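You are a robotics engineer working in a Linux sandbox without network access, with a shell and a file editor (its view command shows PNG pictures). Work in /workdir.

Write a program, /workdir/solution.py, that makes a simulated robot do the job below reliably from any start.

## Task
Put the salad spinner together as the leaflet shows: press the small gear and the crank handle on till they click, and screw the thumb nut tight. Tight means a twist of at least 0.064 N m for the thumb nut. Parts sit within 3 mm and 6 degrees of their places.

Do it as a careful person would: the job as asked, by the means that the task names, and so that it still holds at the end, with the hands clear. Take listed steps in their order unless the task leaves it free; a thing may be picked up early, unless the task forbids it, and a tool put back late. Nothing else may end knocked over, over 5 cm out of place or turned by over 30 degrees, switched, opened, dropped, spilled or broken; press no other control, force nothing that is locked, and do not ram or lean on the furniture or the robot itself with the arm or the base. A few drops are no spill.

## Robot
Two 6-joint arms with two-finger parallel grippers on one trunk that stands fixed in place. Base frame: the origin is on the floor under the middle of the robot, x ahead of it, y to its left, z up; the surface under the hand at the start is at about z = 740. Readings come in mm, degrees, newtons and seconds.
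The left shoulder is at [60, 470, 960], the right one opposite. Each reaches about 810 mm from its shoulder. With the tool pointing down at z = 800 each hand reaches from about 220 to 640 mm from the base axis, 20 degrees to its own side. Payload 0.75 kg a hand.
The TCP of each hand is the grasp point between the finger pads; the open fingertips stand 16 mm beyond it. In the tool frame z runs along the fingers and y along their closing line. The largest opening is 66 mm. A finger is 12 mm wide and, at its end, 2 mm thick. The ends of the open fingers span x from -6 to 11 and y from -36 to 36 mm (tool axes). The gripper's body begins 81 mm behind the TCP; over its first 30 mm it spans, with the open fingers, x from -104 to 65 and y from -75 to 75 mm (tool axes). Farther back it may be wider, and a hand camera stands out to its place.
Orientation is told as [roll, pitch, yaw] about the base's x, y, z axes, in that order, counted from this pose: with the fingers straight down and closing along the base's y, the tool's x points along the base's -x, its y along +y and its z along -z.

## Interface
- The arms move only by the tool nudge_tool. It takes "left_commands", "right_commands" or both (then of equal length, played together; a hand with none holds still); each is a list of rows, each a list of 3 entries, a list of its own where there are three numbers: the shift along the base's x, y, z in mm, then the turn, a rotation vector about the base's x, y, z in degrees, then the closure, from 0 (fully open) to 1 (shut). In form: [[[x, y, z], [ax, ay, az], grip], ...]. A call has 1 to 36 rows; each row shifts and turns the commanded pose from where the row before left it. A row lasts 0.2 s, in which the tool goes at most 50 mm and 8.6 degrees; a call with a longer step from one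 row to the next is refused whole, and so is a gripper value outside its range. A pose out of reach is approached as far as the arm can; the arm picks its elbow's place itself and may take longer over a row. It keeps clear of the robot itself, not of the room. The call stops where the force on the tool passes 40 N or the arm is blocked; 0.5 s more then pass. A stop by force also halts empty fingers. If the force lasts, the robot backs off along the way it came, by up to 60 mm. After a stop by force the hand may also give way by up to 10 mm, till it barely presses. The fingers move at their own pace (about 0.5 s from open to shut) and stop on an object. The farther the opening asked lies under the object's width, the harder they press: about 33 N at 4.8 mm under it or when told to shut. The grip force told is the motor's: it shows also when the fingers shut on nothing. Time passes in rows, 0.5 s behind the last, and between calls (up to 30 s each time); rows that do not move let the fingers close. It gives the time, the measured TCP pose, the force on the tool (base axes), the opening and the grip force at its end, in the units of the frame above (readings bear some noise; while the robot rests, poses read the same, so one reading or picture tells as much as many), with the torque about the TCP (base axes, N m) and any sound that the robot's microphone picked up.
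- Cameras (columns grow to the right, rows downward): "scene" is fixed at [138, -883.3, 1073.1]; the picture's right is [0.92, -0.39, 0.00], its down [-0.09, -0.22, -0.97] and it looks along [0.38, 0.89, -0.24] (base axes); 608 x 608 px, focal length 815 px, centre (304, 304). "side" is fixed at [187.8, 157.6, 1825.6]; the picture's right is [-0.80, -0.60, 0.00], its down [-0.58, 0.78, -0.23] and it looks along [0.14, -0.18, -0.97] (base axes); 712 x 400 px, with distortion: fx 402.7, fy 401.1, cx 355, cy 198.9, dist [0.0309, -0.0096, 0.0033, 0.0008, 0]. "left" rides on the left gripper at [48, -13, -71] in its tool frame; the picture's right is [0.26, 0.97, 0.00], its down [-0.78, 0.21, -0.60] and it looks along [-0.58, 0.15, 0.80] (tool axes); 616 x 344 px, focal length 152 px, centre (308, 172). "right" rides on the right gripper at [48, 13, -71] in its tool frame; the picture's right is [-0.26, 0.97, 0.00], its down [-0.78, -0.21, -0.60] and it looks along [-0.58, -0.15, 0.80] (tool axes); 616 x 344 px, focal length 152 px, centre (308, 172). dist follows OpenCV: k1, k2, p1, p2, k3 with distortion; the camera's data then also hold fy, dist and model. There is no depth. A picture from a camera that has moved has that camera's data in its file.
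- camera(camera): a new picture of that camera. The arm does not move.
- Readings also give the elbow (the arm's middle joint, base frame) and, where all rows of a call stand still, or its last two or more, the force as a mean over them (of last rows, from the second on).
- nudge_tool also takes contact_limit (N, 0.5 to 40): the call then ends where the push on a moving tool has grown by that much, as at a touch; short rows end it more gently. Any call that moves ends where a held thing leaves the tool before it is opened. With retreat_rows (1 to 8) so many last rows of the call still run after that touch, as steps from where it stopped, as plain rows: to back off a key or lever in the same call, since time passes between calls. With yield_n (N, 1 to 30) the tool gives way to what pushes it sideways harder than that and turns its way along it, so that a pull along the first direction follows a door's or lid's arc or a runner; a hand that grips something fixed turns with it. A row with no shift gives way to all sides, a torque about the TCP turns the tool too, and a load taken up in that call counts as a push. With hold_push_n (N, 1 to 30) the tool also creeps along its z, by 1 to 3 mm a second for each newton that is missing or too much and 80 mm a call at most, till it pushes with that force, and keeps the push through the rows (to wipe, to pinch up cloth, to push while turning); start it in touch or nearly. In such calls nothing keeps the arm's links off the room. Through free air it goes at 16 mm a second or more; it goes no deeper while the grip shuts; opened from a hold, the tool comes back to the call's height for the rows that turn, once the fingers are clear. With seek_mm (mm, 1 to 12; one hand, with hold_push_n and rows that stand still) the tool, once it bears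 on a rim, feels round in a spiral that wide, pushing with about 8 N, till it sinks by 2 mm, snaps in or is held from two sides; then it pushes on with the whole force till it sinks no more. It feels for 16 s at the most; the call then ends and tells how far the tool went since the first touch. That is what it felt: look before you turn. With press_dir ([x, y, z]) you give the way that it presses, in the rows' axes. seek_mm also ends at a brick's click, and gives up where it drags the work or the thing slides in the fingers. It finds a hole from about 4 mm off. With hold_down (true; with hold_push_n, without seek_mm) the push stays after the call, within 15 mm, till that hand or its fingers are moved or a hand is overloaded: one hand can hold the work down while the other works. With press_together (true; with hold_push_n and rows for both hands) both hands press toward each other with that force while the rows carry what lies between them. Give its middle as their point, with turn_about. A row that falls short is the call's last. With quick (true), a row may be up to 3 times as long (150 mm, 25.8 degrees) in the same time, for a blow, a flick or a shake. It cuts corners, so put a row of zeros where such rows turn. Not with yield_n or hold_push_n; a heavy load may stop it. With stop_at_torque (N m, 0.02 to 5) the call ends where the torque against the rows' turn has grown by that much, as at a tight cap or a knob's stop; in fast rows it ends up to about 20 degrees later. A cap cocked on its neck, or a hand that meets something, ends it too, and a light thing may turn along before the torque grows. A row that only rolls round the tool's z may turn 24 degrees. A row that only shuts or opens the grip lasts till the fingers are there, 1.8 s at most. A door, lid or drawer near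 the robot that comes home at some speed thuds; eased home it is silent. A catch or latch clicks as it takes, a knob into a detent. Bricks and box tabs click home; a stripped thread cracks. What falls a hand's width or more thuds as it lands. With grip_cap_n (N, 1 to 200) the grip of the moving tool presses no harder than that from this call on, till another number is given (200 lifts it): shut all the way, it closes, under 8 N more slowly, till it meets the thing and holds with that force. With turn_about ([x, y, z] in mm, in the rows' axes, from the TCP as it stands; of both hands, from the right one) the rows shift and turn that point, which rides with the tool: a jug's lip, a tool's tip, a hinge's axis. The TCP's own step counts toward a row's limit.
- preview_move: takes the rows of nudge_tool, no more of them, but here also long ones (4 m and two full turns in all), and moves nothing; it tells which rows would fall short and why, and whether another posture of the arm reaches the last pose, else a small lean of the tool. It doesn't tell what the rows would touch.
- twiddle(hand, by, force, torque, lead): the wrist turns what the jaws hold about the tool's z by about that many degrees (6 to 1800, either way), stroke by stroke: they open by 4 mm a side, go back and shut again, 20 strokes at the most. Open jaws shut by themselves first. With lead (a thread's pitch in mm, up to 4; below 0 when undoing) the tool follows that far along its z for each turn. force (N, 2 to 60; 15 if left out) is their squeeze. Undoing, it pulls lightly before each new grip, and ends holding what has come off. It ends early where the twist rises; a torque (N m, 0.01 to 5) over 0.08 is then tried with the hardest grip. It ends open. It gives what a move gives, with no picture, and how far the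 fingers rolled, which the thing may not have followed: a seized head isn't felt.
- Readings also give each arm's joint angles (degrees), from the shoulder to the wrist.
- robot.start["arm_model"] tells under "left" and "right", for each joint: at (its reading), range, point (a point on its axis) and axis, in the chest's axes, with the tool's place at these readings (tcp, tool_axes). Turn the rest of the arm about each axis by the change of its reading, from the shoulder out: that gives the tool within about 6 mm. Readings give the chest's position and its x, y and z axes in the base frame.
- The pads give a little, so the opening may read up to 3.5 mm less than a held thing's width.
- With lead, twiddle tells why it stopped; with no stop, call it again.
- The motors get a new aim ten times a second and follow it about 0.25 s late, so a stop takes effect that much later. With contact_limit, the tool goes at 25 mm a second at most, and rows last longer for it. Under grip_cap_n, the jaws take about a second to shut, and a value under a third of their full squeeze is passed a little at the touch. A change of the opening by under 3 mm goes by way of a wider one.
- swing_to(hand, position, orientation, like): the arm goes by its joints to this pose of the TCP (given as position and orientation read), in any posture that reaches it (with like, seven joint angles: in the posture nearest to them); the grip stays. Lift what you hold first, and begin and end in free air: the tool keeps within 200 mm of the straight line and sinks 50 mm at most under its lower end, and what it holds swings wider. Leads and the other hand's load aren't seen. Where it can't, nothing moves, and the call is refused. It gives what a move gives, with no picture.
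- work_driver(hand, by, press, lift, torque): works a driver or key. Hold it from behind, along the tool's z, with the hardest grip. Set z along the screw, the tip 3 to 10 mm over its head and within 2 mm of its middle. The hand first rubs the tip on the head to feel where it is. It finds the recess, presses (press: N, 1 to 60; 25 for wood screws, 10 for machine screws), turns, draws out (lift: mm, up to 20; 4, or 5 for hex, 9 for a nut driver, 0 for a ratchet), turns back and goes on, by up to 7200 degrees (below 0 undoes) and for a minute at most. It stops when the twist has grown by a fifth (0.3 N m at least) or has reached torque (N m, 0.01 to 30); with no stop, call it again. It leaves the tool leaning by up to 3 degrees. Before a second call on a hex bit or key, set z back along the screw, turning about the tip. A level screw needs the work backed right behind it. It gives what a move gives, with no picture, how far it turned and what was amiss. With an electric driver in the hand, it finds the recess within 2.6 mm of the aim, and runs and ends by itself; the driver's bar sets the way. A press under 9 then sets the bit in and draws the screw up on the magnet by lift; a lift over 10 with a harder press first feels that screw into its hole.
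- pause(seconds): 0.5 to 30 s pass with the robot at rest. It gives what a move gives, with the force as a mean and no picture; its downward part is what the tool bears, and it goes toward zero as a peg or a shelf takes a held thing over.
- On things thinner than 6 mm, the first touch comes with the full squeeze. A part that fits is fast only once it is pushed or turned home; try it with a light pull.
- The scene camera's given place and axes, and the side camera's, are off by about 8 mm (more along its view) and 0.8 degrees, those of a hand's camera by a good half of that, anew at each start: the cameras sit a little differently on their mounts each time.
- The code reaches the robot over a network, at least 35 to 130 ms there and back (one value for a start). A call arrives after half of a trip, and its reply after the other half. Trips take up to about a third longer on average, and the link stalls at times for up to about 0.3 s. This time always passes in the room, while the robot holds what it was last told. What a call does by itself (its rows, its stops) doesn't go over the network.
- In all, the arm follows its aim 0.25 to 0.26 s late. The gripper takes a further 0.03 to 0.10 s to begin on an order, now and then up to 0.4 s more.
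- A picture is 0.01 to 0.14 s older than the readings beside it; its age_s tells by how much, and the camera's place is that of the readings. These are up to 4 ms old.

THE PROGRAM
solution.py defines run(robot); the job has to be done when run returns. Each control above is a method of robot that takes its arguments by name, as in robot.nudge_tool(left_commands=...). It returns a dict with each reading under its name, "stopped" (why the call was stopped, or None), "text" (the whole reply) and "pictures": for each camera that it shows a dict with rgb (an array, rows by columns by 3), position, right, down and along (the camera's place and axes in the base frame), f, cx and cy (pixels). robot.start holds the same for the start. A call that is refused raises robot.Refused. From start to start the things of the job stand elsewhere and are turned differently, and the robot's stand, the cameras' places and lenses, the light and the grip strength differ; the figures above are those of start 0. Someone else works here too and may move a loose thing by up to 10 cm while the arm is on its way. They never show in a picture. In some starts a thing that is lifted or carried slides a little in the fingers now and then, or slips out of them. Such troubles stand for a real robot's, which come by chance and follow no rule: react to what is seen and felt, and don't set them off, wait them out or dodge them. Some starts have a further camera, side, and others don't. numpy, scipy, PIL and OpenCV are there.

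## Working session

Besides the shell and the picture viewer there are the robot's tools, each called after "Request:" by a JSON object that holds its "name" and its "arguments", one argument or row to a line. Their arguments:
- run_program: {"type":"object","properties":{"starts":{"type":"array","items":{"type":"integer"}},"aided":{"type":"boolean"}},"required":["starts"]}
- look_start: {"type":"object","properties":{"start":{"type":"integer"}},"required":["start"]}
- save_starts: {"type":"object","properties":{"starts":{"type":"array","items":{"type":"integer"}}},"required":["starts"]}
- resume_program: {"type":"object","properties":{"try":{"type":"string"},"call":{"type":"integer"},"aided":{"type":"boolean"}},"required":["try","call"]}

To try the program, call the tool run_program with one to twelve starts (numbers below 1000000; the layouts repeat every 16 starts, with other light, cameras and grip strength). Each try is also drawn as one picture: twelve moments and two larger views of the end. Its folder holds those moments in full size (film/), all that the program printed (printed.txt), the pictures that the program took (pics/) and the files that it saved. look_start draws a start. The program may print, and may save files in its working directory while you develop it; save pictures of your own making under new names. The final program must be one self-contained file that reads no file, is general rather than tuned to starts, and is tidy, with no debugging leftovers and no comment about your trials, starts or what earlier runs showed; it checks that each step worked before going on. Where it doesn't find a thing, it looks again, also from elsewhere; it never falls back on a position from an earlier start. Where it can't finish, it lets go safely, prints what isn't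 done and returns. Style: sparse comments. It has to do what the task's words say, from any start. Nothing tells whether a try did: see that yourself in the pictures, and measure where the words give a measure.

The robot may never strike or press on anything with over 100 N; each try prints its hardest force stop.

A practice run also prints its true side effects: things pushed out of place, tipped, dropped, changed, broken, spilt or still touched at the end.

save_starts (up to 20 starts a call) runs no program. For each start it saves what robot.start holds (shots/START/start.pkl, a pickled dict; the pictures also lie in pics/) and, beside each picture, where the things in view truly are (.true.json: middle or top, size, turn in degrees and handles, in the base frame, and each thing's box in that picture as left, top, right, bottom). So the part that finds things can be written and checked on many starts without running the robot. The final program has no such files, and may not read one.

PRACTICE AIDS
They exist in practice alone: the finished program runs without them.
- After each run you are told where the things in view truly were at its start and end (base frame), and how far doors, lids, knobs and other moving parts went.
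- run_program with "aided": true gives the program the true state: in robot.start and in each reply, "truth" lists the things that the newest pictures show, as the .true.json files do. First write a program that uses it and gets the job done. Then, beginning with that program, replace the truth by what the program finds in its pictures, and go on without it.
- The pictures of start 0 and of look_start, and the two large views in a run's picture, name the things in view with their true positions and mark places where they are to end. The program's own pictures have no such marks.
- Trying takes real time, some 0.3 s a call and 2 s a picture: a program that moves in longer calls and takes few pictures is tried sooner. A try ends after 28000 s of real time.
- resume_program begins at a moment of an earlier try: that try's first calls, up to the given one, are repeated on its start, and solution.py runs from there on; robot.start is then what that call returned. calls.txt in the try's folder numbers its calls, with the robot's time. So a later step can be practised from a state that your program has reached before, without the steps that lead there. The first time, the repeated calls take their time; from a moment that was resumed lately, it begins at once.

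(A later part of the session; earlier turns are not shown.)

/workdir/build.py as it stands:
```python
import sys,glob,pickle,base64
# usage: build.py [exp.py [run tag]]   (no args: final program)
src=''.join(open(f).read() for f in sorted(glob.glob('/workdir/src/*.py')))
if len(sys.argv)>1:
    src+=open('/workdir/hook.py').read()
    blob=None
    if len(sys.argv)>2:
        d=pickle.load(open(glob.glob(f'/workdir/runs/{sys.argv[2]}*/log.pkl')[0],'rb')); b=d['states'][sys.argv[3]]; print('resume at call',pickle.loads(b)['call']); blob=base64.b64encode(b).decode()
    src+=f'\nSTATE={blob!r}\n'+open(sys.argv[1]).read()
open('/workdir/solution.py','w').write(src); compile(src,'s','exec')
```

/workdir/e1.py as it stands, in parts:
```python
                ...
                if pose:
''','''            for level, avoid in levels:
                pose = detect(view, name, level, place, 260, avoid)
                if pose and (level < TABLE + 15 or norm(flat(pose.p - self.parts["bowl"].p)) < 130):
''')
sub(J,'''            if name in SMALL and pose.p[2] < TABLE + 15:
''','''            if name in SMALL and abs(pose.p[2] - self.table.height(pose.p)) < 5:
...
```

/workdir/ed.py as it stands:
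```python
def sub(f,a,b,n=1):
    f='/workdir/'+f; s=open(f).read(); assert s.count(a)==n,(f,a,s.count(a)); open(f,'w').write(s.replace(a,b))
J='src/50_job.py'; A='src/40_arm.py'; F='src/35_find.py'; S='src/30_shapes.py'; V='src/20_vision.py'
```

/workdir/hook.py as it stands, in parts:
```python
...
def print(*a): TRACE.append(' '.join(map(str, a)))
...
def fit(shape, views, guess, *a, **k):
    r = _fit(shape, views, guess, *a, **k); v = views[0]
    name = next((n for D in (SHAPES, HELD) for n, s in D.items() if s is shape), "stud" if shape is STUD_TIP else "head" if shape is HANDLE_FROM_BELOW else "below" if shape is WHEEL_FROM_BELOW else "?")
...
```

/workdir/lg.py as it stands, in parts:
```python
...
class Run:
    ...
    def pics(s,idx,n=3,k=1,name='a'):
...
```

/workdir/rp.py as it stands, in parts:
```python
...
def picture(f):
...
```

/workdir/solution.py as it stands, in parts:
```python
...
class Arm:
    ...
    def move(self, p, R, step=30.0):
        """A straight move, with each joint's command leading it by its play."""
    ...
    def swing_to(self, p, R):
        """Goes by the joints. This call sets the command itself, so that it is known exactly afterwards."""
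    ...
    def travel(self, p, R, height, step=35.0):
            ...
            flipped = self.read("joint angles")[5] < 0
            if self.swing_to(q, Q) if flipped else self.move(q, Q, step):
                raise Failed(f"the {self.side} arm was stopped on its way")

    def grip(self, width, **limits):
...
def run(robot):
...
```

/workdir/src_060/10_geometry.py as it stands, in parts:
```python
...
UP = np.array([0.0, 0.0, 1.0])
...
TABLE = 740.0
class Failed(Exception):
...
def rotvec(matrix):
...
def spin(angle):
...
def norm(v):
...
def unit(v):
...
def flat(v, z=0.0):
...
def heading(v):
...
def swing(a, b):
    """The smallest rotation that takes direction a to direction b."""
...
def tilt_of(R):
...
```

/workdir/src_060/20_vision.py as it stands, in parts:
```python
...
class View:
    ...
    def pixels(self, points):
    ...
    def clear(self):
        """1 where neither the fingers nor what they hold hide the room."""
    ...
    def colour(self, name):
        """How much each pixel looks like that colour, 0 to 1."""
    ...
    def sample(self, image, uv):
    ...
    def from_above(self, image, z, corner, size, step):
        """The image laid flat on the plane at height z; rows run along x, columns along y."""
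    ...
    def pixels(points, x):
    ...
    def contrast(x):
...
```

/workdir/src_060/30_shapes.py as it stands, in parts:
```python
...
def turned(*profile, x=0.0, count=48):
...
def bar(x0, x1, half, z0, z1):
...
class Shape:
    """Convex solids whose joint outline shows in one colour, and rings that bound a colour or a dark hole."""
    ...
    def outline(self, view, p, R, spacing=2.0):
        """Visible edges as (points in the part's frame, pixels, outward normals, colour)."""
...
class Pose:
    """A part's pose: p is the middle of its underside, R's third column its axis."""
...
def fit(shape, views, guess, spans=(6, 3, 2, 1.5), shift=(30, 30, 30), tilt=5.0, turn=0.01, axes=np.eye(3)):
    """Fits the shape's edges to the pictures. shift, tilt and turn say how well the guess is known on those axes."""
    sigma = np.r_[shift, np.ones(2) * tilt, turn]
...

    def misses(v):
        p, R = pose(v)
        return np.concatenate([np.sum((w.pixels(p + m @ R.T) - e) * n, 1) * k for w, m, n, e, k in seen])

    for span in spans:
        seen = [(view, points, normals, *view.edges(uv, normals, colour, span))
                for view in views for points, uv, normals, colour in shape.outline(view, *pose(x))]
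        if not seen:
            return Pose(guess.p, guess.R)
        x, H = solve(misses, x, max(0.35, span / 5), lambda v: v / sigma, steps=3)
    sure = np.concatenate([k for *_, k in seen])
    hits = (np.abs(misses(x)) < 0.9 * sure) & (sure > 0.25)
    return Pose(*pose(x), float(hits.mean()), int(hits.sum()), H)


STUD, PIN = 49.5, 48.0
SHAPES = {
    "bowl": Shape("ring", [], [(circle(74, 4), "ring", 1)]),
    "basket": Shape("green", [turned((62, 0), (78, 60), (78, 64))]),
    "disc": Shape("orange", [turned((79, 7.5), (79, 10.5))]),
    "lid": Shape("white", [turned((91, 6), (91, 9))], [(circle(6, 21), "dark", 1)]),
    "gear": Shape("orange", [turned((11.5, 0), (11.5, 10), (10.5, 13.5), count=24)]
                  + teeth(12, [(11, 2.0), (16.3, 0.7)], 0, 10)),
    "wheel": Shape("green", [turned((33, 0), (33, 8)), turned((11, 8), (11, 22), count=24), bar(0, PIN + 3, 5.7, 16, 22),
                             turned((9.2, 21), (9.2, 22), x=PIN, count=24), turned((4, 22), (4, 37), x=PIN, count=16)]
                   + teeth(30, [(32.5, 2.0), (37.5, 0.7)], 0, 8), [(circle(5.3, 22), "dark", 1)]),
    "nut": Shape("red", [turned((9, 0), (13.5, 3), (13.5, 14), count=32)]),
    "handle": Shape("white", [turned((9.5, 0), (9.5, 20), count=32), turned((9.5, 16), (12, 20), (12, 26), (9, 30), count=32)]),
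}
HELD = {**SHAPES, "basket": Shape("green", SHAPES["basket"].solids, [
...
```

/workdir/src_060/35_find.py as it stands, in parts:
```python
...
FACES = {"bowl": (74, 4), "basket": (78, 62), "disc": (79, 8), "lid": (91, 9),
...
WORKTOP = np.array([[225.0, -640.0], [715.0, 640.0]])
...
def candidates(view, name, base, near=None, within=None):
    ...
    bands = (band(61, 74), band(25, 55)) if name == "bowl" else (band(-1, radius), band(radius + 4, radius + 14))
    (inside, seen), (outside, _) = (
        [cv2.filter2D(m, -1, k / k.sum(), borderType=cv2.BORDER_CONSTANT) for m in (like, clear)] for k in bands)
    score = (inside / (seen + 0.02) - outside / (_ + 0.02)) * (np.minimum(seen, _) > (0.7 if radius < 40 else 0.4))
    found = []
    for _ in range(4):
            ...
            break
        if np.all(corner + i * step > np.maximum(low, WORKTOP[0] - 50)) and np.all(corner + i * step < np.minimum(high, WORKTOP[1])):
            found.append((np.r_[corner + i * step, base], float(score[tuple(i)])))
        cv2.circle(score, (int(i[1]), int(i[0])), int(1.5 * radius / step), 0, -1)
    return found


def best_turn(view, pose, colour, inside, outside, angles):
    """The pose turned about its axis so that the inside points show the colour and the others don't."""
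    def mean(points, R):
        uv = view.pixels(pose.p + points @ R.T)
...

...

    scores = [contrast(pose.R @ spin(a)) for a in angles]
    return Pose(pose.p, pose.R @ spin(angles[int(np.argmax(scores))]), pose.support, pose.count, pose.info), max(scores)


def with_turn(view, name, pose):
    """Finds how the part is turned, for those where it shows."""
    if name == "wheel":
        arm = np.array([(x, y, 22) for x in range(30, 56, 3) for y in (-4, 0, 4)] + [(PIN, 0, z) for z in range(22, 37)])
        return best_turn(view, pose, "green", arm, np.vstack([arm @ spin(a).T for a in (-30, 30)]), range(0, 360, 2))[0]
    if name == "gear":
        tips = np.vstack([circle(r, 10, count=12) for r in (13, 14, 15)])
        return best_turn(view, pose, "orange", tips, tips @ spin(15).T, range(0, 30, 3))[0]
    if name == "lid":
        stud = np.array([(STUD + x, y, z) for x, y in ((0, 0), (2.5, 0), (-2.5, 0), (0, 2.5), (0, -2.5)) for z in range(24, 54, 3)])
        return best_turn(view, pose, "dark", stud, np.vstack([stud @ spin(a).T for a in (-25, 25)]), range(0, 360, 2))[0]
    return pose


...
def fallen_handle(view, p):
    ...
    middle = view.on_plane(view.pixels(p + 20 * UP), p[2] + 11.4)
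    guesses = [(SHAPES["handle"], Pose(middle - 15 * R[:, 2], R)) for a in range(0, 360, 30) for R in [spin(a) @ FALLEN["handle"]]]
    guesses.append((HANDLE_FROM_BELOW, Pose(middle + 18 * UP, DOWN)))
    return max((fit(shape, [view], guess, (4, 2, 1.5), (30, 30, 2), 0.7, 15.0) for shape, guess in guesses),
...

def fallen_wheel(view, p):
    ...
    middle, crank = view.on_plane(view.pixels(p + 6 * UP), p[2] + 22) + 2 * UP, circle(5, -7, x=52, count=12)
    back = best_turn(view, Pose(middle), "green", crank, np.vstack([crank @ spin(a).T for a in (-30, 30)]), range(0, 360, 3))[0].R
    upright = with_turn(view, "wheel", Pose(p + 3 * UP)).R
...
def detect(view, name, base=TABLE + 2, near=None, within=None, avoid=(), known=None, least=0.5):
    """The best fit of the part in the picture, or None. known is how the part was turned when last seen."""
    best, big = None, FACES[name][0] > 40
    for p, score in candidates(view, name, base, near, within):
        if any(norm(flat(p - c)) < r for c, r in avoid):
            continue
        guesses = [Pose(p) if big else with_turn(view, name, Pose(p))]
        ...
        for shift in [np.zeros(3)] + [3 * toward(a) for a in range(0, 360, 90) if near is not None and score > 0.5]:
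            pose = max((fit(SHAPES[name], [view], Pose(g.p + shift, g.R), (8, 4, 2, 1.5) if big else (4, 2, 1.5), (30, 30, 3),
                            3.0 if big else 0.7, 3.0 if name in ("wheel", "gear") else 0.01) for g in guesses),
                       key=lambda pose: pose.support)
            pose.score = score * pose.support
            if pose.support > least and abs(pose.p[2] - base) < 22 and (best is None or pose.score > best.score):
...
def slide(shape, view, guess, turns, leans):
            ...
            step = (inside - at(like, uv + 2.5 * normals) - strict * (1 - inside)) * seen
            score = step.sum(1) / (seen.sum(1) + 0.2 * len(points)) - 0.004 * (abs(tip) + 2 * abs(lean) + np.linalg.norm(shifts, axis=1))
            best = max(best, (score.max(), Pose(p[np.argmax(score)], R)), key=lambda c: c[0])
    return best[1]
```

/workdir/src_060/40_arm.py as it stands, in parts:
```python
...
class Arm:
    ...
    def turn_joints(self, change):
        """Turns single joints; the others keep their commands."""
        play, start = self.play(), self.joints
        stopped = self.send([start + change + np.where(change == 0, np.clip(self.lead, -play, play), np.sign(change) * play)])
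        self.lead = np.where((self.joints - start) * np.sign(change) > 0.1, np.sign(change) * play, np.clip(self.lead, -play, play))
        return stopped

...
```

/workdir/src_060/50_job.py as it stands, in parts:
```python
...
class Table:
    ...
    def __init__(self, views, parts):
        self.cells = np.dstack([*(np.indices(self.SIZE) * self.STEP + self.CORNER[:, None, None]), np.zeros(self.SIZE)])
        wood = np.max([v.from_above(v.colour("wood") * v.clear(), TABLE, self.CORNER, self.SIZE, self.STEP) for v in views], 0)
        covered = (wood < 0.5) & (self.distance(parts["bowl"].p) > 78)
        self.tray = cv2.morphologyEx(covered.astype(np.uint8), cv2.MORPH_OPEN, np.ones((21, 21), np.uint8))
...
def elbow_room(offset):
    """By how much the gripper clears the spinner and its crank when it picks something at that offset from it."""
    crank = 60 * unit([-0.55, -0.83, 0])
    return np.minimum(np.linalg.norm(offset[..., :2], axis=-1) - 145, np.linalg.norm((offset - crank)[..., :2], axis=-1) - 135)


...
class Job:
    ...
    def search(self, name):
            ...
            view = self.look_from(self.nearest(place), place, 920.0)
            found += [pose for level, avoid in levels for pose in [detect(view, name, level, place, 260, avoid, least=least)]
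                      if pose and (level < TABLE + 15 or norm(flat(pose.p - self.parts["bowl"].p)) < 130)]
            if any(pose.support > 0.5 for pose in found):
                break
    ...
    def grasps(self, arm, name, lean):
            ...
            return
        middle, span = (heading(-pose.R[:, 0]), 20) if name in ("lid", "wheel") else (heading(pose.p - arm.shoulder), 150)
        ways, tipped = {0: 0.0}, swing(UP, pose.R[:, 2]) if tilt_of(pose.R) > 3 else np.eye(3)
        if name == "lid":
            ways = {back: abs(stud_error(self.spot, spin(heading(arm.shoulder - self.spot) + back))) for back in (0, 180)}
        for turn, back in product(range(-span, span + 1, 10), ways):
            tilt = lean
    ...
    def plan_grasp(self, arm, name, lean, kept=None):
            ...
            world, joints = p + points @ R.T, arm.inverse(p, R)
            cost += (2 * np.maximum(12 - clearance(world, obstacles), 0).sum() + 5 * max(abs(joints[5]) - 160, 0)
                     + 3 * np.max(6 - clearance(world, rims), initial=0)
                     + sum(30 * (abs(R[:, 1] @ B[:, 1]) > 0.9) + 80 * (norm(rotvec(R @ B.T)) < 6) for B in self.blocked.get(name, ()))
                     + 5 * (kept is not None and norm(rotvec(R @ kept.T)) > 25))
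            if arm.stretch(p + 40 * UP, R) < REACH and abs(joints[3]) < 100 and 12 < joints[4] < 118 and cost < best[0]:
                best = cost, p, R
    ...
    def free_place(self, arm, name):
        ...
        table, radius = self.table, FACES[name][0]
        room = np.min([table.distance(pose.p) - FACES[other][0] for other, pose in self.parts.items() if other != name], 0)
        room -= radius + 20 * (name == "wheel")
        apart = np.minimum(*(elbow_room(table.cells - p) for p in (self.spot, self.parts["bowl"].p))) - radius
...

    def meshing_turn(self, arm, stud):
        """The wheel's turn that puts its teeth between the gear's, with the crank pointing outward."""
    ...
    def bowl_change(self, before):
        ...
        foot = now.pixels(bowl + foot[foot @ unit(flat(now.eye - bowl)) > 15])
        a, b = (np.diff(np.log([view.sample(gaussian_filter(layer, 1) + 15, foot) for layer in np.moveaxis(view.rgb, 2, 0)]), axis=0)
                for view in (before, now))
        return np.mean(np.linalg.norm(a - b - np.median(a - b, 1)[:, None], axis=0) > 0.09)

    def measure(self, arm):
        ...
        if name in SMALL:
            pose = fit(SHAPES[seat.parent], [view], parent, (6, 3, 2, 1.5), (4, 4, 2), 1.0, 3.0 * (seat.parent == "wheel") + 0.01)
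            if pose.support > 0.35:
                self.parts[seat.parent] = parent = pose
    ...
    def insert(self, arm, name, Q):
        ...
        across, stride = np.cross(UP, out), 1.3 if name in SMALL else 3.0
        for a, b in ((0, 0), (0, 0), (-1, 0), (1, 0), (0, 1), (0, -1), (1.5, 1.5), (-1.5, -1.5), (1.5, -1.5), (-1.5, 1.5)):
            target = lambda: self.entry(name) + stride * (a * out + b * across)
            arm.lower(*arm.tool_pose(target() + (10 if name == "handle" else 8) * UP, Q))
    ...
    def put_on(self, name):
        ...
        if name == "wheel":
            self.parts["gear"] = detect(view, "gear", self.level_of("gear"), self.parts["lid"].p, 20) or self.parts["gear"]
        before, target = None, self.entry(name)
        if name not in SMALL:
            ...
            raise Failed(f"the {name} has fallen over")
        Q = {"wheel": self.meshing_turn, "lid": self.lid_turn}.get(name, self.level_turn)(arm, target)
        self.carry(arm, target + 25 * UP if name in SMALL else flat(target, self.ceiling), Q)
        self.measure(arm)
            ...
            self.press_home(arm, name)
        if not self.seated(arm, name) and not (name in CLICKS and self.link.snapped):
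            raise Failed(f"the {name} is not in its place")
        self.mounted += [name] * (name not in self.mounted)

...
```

```bash
cd /workdir && cat > t75.py <<'E'
from ed import *
sub(J,'''        if not self.seated(arm, name) and not (name in CLICKS and self.link.snapped):
            raise Failed(f"the {name} is not in its place")
''','''        seated = self.seated(arm, name)
        if not (self.link.snapped if name in CLICKS else seated):
            raise Failed(f"the {name} is not home")
''')
sub(S,'''    "wheel": Shape("green", [turned((33, 0), (33, 8)), turned((11, 8), (11, 22), count=24), bar(0, PIN + 3, 5.7, 16, 22),
                             turned((9.2, 21), (9.2, 22), x=PIN, count=24), turned((4, 22), (4, 37), x=PIN, count=16)]
''','''    "wheel": Shape("green", [turned((33, 0), (33, 8)), turned((11, 8), (11, 22), count=24),
                             bar(0, PIN + 3, 5.7, 16, 22), turned((9.2, 21), (9.2, 22), x=PIN, count=24),
                             turned((4, 22), (4, 37), x=PIN, count=16)]
''')
sub(S,'''[turned((9.5, 0), (9.5, 20), count=32), turned((9.5, 16)''','''[turned((9.5, 0), (9.5, 20), count=32),
                              turned((9.5, 16)''')
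sub(F,'''    (inside, seen), (outside, _) = (
        [cv2.filter2D(m, -1, k / k.sum(), borderType=cv2.BORDER_CONSTANT) for m in (like, clear)] for k in bands)
    score = (inside / (seen + 0.02) - outside / (_ + 0.02)) * (np.minimum(seen, _) > (0.7 if radius < 40 else 0.4))
''','''    (inside, inside_seen), (outside, outside_seen) = (
        [cv2.filter2D(m, -1, k / k.sum(), borderType=cv2.BORDER_CONSTANT) for m in (like, clear)] for k in bands)
    score = inside / (inside_seen + 0.02) - outside / (outside_seen + 0.02)
    score *= np.minimum(inside_seen, outside_seen) > (0.7 if radius < 40 else 0.4)
''')
sub(F,'''        if np.all(corner + i * step > np.maximum(low, WORKTOP[0] - 50)) and np.all(corner + i * step < np.minimum(high, WORKTOP[1])):
            found.append((np.r_[corner + i * step, base], float(score[tuple(i)])))
''','''        place = corner + i * step
        if np.all(place > np.maximum(low, WORKTOP[0] - 50)) and np.all(place < np.minimum(high, WORKTOP[1])):
            found.append((np.r_[place, base], float(score[tuple(i)])))
''')
sub(F,'''def best_turn(view, pose, colour, inside, outside, angles):
    """The pose turned about its axis so that the inside points show the colour and the others don't."""
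''','''def best_turn(view, pose, colour, inside, beside, angles):
    """The pose turned about its axis so that the inside points show the colour, but not those angles beside them."""
    outside = np.vstack([inside @ spin(a).T for a in beside])

''')
sub(F,'''    scores = [contrast(pose.R @ spin(a)) for a in angles]
    return Pose(pose.p, pose.R @ spin(angles[int(np.argmax(scores))]), pose.support, pose.count, pose.info), max(scores)
''','''    return Pose(pose.p, max((pose.R @ spin(a) for a in angles), key=contrast))
''')
sub(F,'''        arm = np.array([(x, y, 22) for x in range(30, 56, 3) for y in (-4, 0, 4)] + [(PIN, 0, z) for z in range(22, 37)])
        return best_turn(view, pose, "green", arm, np.vstack([arm @ spin(a).T for a in (-30, 30)]), range(0, 360, 2))[0]
''','''        crank = [(x, y, 22) for x in range(30, 56, 3) for y in (-4, 0, 4)] + [(PIN, 0, z) for z in range(22, 37)]
        return best_turn(view, pose, "green", np.array(crank), (-30, 30), range(0, 360, 2))
''')
sub(F,'''tips, tips @ spin(15).T, range(0, 30, 3))[0]''','''tips, (15,), range(0, 30, 3))''')
sub(F,'''        stud = np.array([(STUD + x, y, z) for x, y in ((0, 0), (2.5, 0), (-2.5, 0), (0, 2.5), (0, -2.5)) for z in range(24, 54, 3)])
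        return best_turn(view, pose, "dark", stud, np.vstack([stud @ spin(a).T for a in (-25, 25)]), range(0, 360, 2))[0]
''','''        section = (0, 0), (2.5, 0), (-2.5, 0), (0, 2.5), (0, -2.5)
        stud = [(STUD + x, y, z) for x, y in section for z in range(24, 54, 3)]
        return best_turn(view, pose, "dark", np.array(stud), (-25, 25), range(0, 360, 2))
''')
sub(F,'''    guesses = [(SHAPES["handle"], Pose(middle - 15 * R[:, 2], R)) for a in range(0, 360, 30) for R in [spin(a) @ FALLEN["handle"]]]
''','''    turns = [spin(a) @ FALLEN["handle"] for a in range(0, 360, 30)]
    guesses = [(SHAPES["handle"], Pose(middle - 15 * R[:, 2], R)) for R in turns]
''')
sub(F,'''"green", crank, np.vstack([crank @ spin(a).T for a in (-30, 30)]), range(0, 360, 3))[0].R''','''"green", crank, (-30, 30), range(0, 360, 3)).R''')
sub(F,'''    best, big = None, FACES[name][0] > 40
''','''    best, big = None, FACES[name][0] > 40
    spans, tilt = ((8, 4, 2, 1.5), 3.0) if big else ((4, 2, 1.5), 0.7)
    turn = 3.0 if name in ("wheel", "gear") else 0.01
''')
sub(F,'''            pose = max((fit(SHAPES[name], [view], Pose(g.p + shift, g.R), (8, 4, 2, 1.5) if big else (4, 2, 1.5), (30, 30, 3),
                            3.0 if big else 0.7, 3.0 if name in ("wheel", "gear") else 0.01) for g in guesses),
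                       key=lambda pose: pose.support)
''','''            pose = max((fit(SHAPES[name], [view], Pose(guess.p + shift, guess.R), spans, (30, 30, 3), tilt, turn)
                        for guess in guesses), key=lambda pose: pose.support)
''')
sub(F,'''            score = step.sum(1) / (seen.sum(1) + 0.2 * len(points)) - 0.004 * (abs(tip) + 2 * abs(lean) + np.linalg.norm(shifts, axis=1))
''','''            score = step.sum(1) / (seen.sum(1) + 0.2 * len(points))
            score = score - 0.004 * (abs(tip) + 2 * abs(lean) + np.linalg.norm(shifts, axis=1))
''')
sub(A,'''        play, start = self.play(), self.joints
        stopped = self.send([start + change + np.where(change == 0, np.clip(self.lead, -play, play), np.sign(change) * play)])
        self.lead = np.where((self.joints - start) * np.sign(change) > 0.1, np.sign(change) * play, np.clip(self.lead, -play, play))
''','''        play, start, way = self.play(), self.joints, np.sign(change)
        stopped = self.send([start + change + np.where(way == 0, np.clip(self.lead, -play, play), way * play)])
        self.lead = np.where((self.joints - start) * way > 0.1, way * play, np.clip(self.lead, -play, play))
''')
sub(J,'''        wood = np.max([v.from_above(v.colour("wood") * v.clear(), TABLE, self.CORNER, self.SIZE, self.STEP) for v in views], 0)
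''','''        wood = np.max([view.from_above(view.colour("wood") * view.clear(), TABLE, self.CORNER, self.SIZE, self.STEP)
                       for view in views], 0)
''')
sub(J,'''    crank = 60 * unit([-0.55, -0.83, 0])
    return np.minimum(np.linalg.norm(offset[..., :2], axis=-1) - 145, np.linalg.norm((offset - crank)[..., :2], axis=-1) - 135)
''','''    offset, crank = offset[..., :2], 60 * unit([-0.55, -0.83])
    return np.minimum(np.linalg.norm(offset, axis=-1) - 145, np.linalg.norm(offset - crank, axis=-1) - 135)
''')
sub(J,'''            found += [pose for level, avoid in levels for pose in [detect(view, name, level, place, 260, avoid, least=least)]
                      if pose and (level < TABLE + 15 or norm(flat(pose.p - self.parts["bowl"].p)) < 130)]
''','''            for level, avoid in levels:
                pose = detect(view, name, level, place, 260, avoid, least=least)
                if pose and (level < TABLE + 15 or norm(flat(pose.p - self.parts["bowl"].p)) < 130):
                    found.append(pose)
''')
sub(J,'''        middle, span = (heading(-pose.R[:, 0]), 20) if name in ("lid", "wheel") else (heading(pose.p - arm.shoulder), 150)
        ways, tipped = {0: 0.0}, swing(UP, pose.R[:, 2]) if tilt_of(pose.R) > 3 else np.eye(3)
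        if name == "lid":
            ways = {back: abs(stud_error(self.spot, spin(heading(arm.shoulder - self.spot) + back))) for back in (0, 180)}
''','''        tipped = swing(UP, pose.R[:, 2]) if tilt_of(pose.R) > 3 else np.eye(3)
        middle, span, ways = heading(pose.p - arm.shoulder), 150, {0: 0.0}
        if name in ("lid", "wheel"):
            middle, span = heading(-pose.R[:, 0]), 20
        if name == "lid":
            inward = heading(arm.shoulder - self.spot)
            ways = {back: abs(stud_error(self.spot, spin(inward + back))) for back in (0, 180)}
''')
sub(J,'''            cost += (2 * np.maximum(12 - clearance(world, obstacles), 0).sum() + 5 * max(abs(joints[5]) - 160, 0)
                     + 3 * np.max(6 - clearance(world, rims), initial=0)
                     + sum(30 * (abs(R[:, 1] @ B[:, 1]) > 0.9) + 80 * (norm(rotvec(R @ B.T)) < 6) for B in self.blocked.get(name, ()))
                     + 5 * (kept is not None and norm(rotvec(R @ kept.T)) > 25))
''','''            cost += 2 * np.maximum(12 - clearance(world, obstacles), 0).sum()
            cost += 3 * np.max(6 - clearance(world, rims), initial=0) + 5 * max(abs(joints[5]) - 160, 0)
            cost += 5 * (kept is not None and norm(rotvec(R @ kept.T)) > 25)
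            for tried in self.blocked.get(name, ()):
                cost += 30 * (abs(R[:, 1] @ tried[:, 1]) > 0.9) + 80 * (norm(rotvec(R @ tried.T)) < 6)
''')
sub(J,'''        room = np.min([table.distance(pose.p) - FACES[other][0] for other, pose in self.parts.items() if other != name], 0)
''','''        others = [other for other in self.parts if other != name]
        room = np.min([table.distance(self.parts[other].p) - FACES[other][0] for other in others], 0)
''')
sub(J,'''        a, b = (np.diff(np.log([view.sample(gaussian_filter(layer, 1) + 15, foot) for layer in np.moveaxis(view.rgb, 2, 0)]), axis=0)
                for view in (before, now))
        return np.mean(np.linalg.norm(a - b - np.median(a - b, 1)[:, None], axis=0) > 0.09)
''','''
        def hues(view):
            layers = [view.sample(gaussian_filter(layer, 1) + 15, foot) for layer in np.moveaxis(view.rgb, 2, 0)]
            return np.diff(np.log(layers), axis=0)

        change = hues(before) - hues(now)
        return np.mean(np.linalg.norm(change - np.median(change, 1)[:, None], axis=0) > 0.09)
''')
sub(J,'''            pose = fit(SHAPES[seat.parent], [view], parent, (6, 3, 2, 1.5), (4, 4, 2), 1.0, 3.0 * (seat.parent == "wheel") + 0.01)
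''','''            turn = 3.0 if seat.parent == "wheel" else 0.01
            pose = fit(SHAPES[seat.parent], [view], parent, (6, 3, 2, 1.5), (4, 4, 2), 1.0, turn)
''')
sub(J,'''        for a, b in ((0, 0), (0, 0), (-1, 0), (1, 0), (0, 1), (0, -1), (1.5, 1.5), (-1.5, -1.5), (1.5, -1.5), (-1.5, 1.5)):
''','''        for a, b in [(0, 0), (0, 0), (-1, 0), (1, 0), (0, 1), (0, -1), *product((1.5, -1.5), repeat=2)]:
''')
sub(J,'''            self.parts["gear"] = detect(view, "gear", self.level_of("gear"), self.parts["lid"].p, 20) or self.parts["gear"]
''','''            gear = detect(view, "gear", self.level_of("gear"), self.parts["lid"].p, 20)
            self.parts["gear"] = gear or self.parts["gear"]
''')
sub(J,'''    def meshing_turn(self, arm, stud):''','''    def meshing_turn(self, stud):''')
sub(J,'''        Q = {"wheel": self.meshing_turn, "lid": self.lid_turn}.get(name, self.level_turn)(arm, target)
''','''        if name == "wheel":
            Q = self.meshing_turn(target)
        else:
            Q = self.lid_turn(arm, target) if name == "lid" else self.level_turn(arm, target)
''')
E
python3 t75.py && python3 build.py && awk 'length>120 {print FILENAME": "FNR": "$0}' src/*.py; grep -n "fit(" src/*.py | grep -v "\[view\]"
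```

```text
src/30_shapes.py:75:def fit(shape, views, guess, spans=(6, 3, 2, 1.5), shift=(30, 30, 30), tilt=5.0, turn=0.01, axes=np.eye(3)):
```

```bash
cd /workdir && cat rp.py; cat > t76.py <<'E'
from ed import *
import glob,re
sub(S,'''def fit(shape, views, guess,''','''def fit(shape, view, guess,''')
sub(S,'''"""Fits the shape's edges to the pictures. shift''','''"""Fits the shape's edges to the picture. shift''')
sub(S,'''        return np.concatenate([np.sum((w.pixels(p + m @ R.T) - e) * n, 1) * k for w, m, n, e, k in seen])
''','''        return np.concatenate([np.sum((view.pixels(p + points @ R.T) - edges) * normals, 1) * sure
                               for points, normals, edges, sure in seen])
''')
sub(S,'''        seen = [(view, points, normals, *view.edges(uv, normals, colour, span))
                for view in views for points, uv, normals, colour in shape.outline(view, *pose(x))]
''','''        seen = [(points, normals, *view.edges(uv, normals, colour, span))
                for points, uv, normals, colour in shape.outline(view, *pose(x))]
''')
sub(S,'''    sure = np.concatenate([k for *_, k in seen])
''','''    sure = np.concatenate([edge[-1] for edge in seen])
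''')
for f in glob.glob('src/*.py'):
    s=open(f).read(); n=s.count(', [view], '); open(f,'w').write(s.replace(', [view], ',', view, ')); print(f,n)
sub('hook.py','v = views[0]','v = views')
E
python3 t76.py; grep -n "\[view\]\|\[v\]" src/*.py dev.py lg.py
```

```text
"""offline replay of the survey of a try that has only pictures"""
import glob,pickle,json,sys,os,cv2,numpy as np
exec(''.join(open(f).read() for f in sorted(glob.glob('/workdir/src/*.py'))))
from dev import draw,sheet
np.set_printoptions(precision=2,suppress=True,linewidth=200)
def picture(f):
    d=json.load(open(f[:-3]+'json')); d['rgb']=cv2.imread(f)[...,::-1].copy(); return d
class Replay:
    class Refused(Exception): pass
    def __init__(s,tag,start):
        s.dir=f'/workdir/runs/{tag}/pics/'; s.files=sorted(f for f in glob.glob(s.dir+'*.png') if not os.path.basename(f).startswith('000')); s.i=0
        s.start=dict(start); s.r=dict(start)
    def camera(s,camera):
        f=s.files[s.i]; assert camera in f,(camera,f); s.i+=1; return {'pictures':{camera:picture(f)},'text':''}
    def nudge_tool(s,**k): return {**s.r,'stopped':None}
def job_of(tag,start):
    rb=Replay(tag,start); j=Job(rb); Arm.travel=lambda *a,**k:None; j.survey(); j.rb=rb; return j
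def view(j,n,side,width=66):
    return View(j.arms[side],picture(j.rb.dir+f'{n:03d}_{side}.png'),width)
def ps(p): return f'({p.p} y{heading(p.R[:, 0]):.0f} t{tilt_of(p.R):.1f} s{p.support:.2f}/{p.count})' if p else 'None'
src/40_arm.py 1
src/50_job.py 3
src/10_geometry.py 0
src/35_find.py 4
src/30_shapes.py 0
src/20_vision.py 0
dev.py:10:    a.lens=calibrate_lens(h,[v]); v.place(); v.maps={}; a.gain=white_balance(v); v.maps={}
```

Request:
{"name": "save_starts", "arguments": {
  "starts": [121,129]
}}

```text
shots/121: start.pkl, pics/000_scene.true.json, pics/000_right.true.json, pics/000_left.true.json, pics/000_side.true.json
shots/129: start.pkl, pics/000_scene.true.json, pics/000_right.true.json, pics/000_left.true.json, pics/000_side.true.json
```

```bash
cd /workdir && python3 build.py && cat > same.py <<'E'
"""feeds a logged try's replies to solution.py and compares the calls"""
import sys,pickle,cv2,numpy as np
import solution
tag=sys.argv[1]; d=pickle.load(open(f'runs/{tag}/log.pkl','rb')); pics={v['call']:v for v in d['views']}
def nums(x):
    if isinstance(x,dict): return [n for k in sorted(x) for n in nums(x[k])]
    if isinstance(x,(list,tuple)): return [n for y in x for n in nums(y)]
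    return [] if isinstance(x,str) else [float(x)]
class R:
    class Refused(Exception): pass
    start=pickle.load(open(f'shots/{tag.split("start")[1]}/start.pkl','rb')); i=0; worst=0
    def __getattr__(s,name):
        def call(**k):
            n,k0,r=d['log'][s.i]; s.i+=1; a,b=nums(k),nums(k0)
            assert n==name and len(a)==len(b),(s.i,name,n,len(a),len(b))
            if a: s.worst=max(s.worst,np.abs(np.subtract(a,b)).max())
            if name=='camera':
                p=dict(pics[s.i]['picture']); p['rgb']=cv2.imdecode(p['png'],1); r={**r,'pictures':{k['camera']:p}}
            return r
        return call
r=R(); solution.run(r); print(tag,'calls',r.i,'of',len(d['log']),'largest difference',r.worst)
E
(python3 same.py 060_start121 2>&1 | tail -4) & (python3 same.py 060_start129 2>&1 | tail -4); wait
```

```text
Trouble: the right arm was stopped on its way.
Trouble: the handle sits askew in the fingers.
The salad spinner is put together.
060_start121 calls 431 of 431 largest difference 0.00017526687145164033
Trouble: the right arm was stopped on its way.
The salad spinner is put together.
060_start129 calls 406 of 406 largest difference 5.563972847255627e-05
```

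```bash
cd /workdir && python3 - <<'E'
from ed import *
sub(A,'''            if self.swing_to(q, Q) if flipped else self.move(q, Q, step):
                raise Failed(f"the {self.side} arm was stopped on its way")
''','''            stopped = self.swing_to(q, Q) if flipped else self.move(q, Q, step)
            if stopped:
                raise Failed(stopped)
''')
E
python3 build.py && rm -rf src_060 && cp -r src src_061 && md5sum solution.py && tail -12 solution.py
```

```text
7f011b2b32676fbf37160707a9b28535  solution.py
    def clear_hands(self):
        for arm in self.arms.values():
            self.park(arm)


def run(robot):
    job = Job(robot)
    steps = job.steps()
    while steps and job.attempt(steps[0][1]):
        steps.pop(0)
    job.attempt(job.clear_hands)
    print("Not done: " + "; ".join(words for words, _ in steps) if steps else "The salad spinner is put together.")
```

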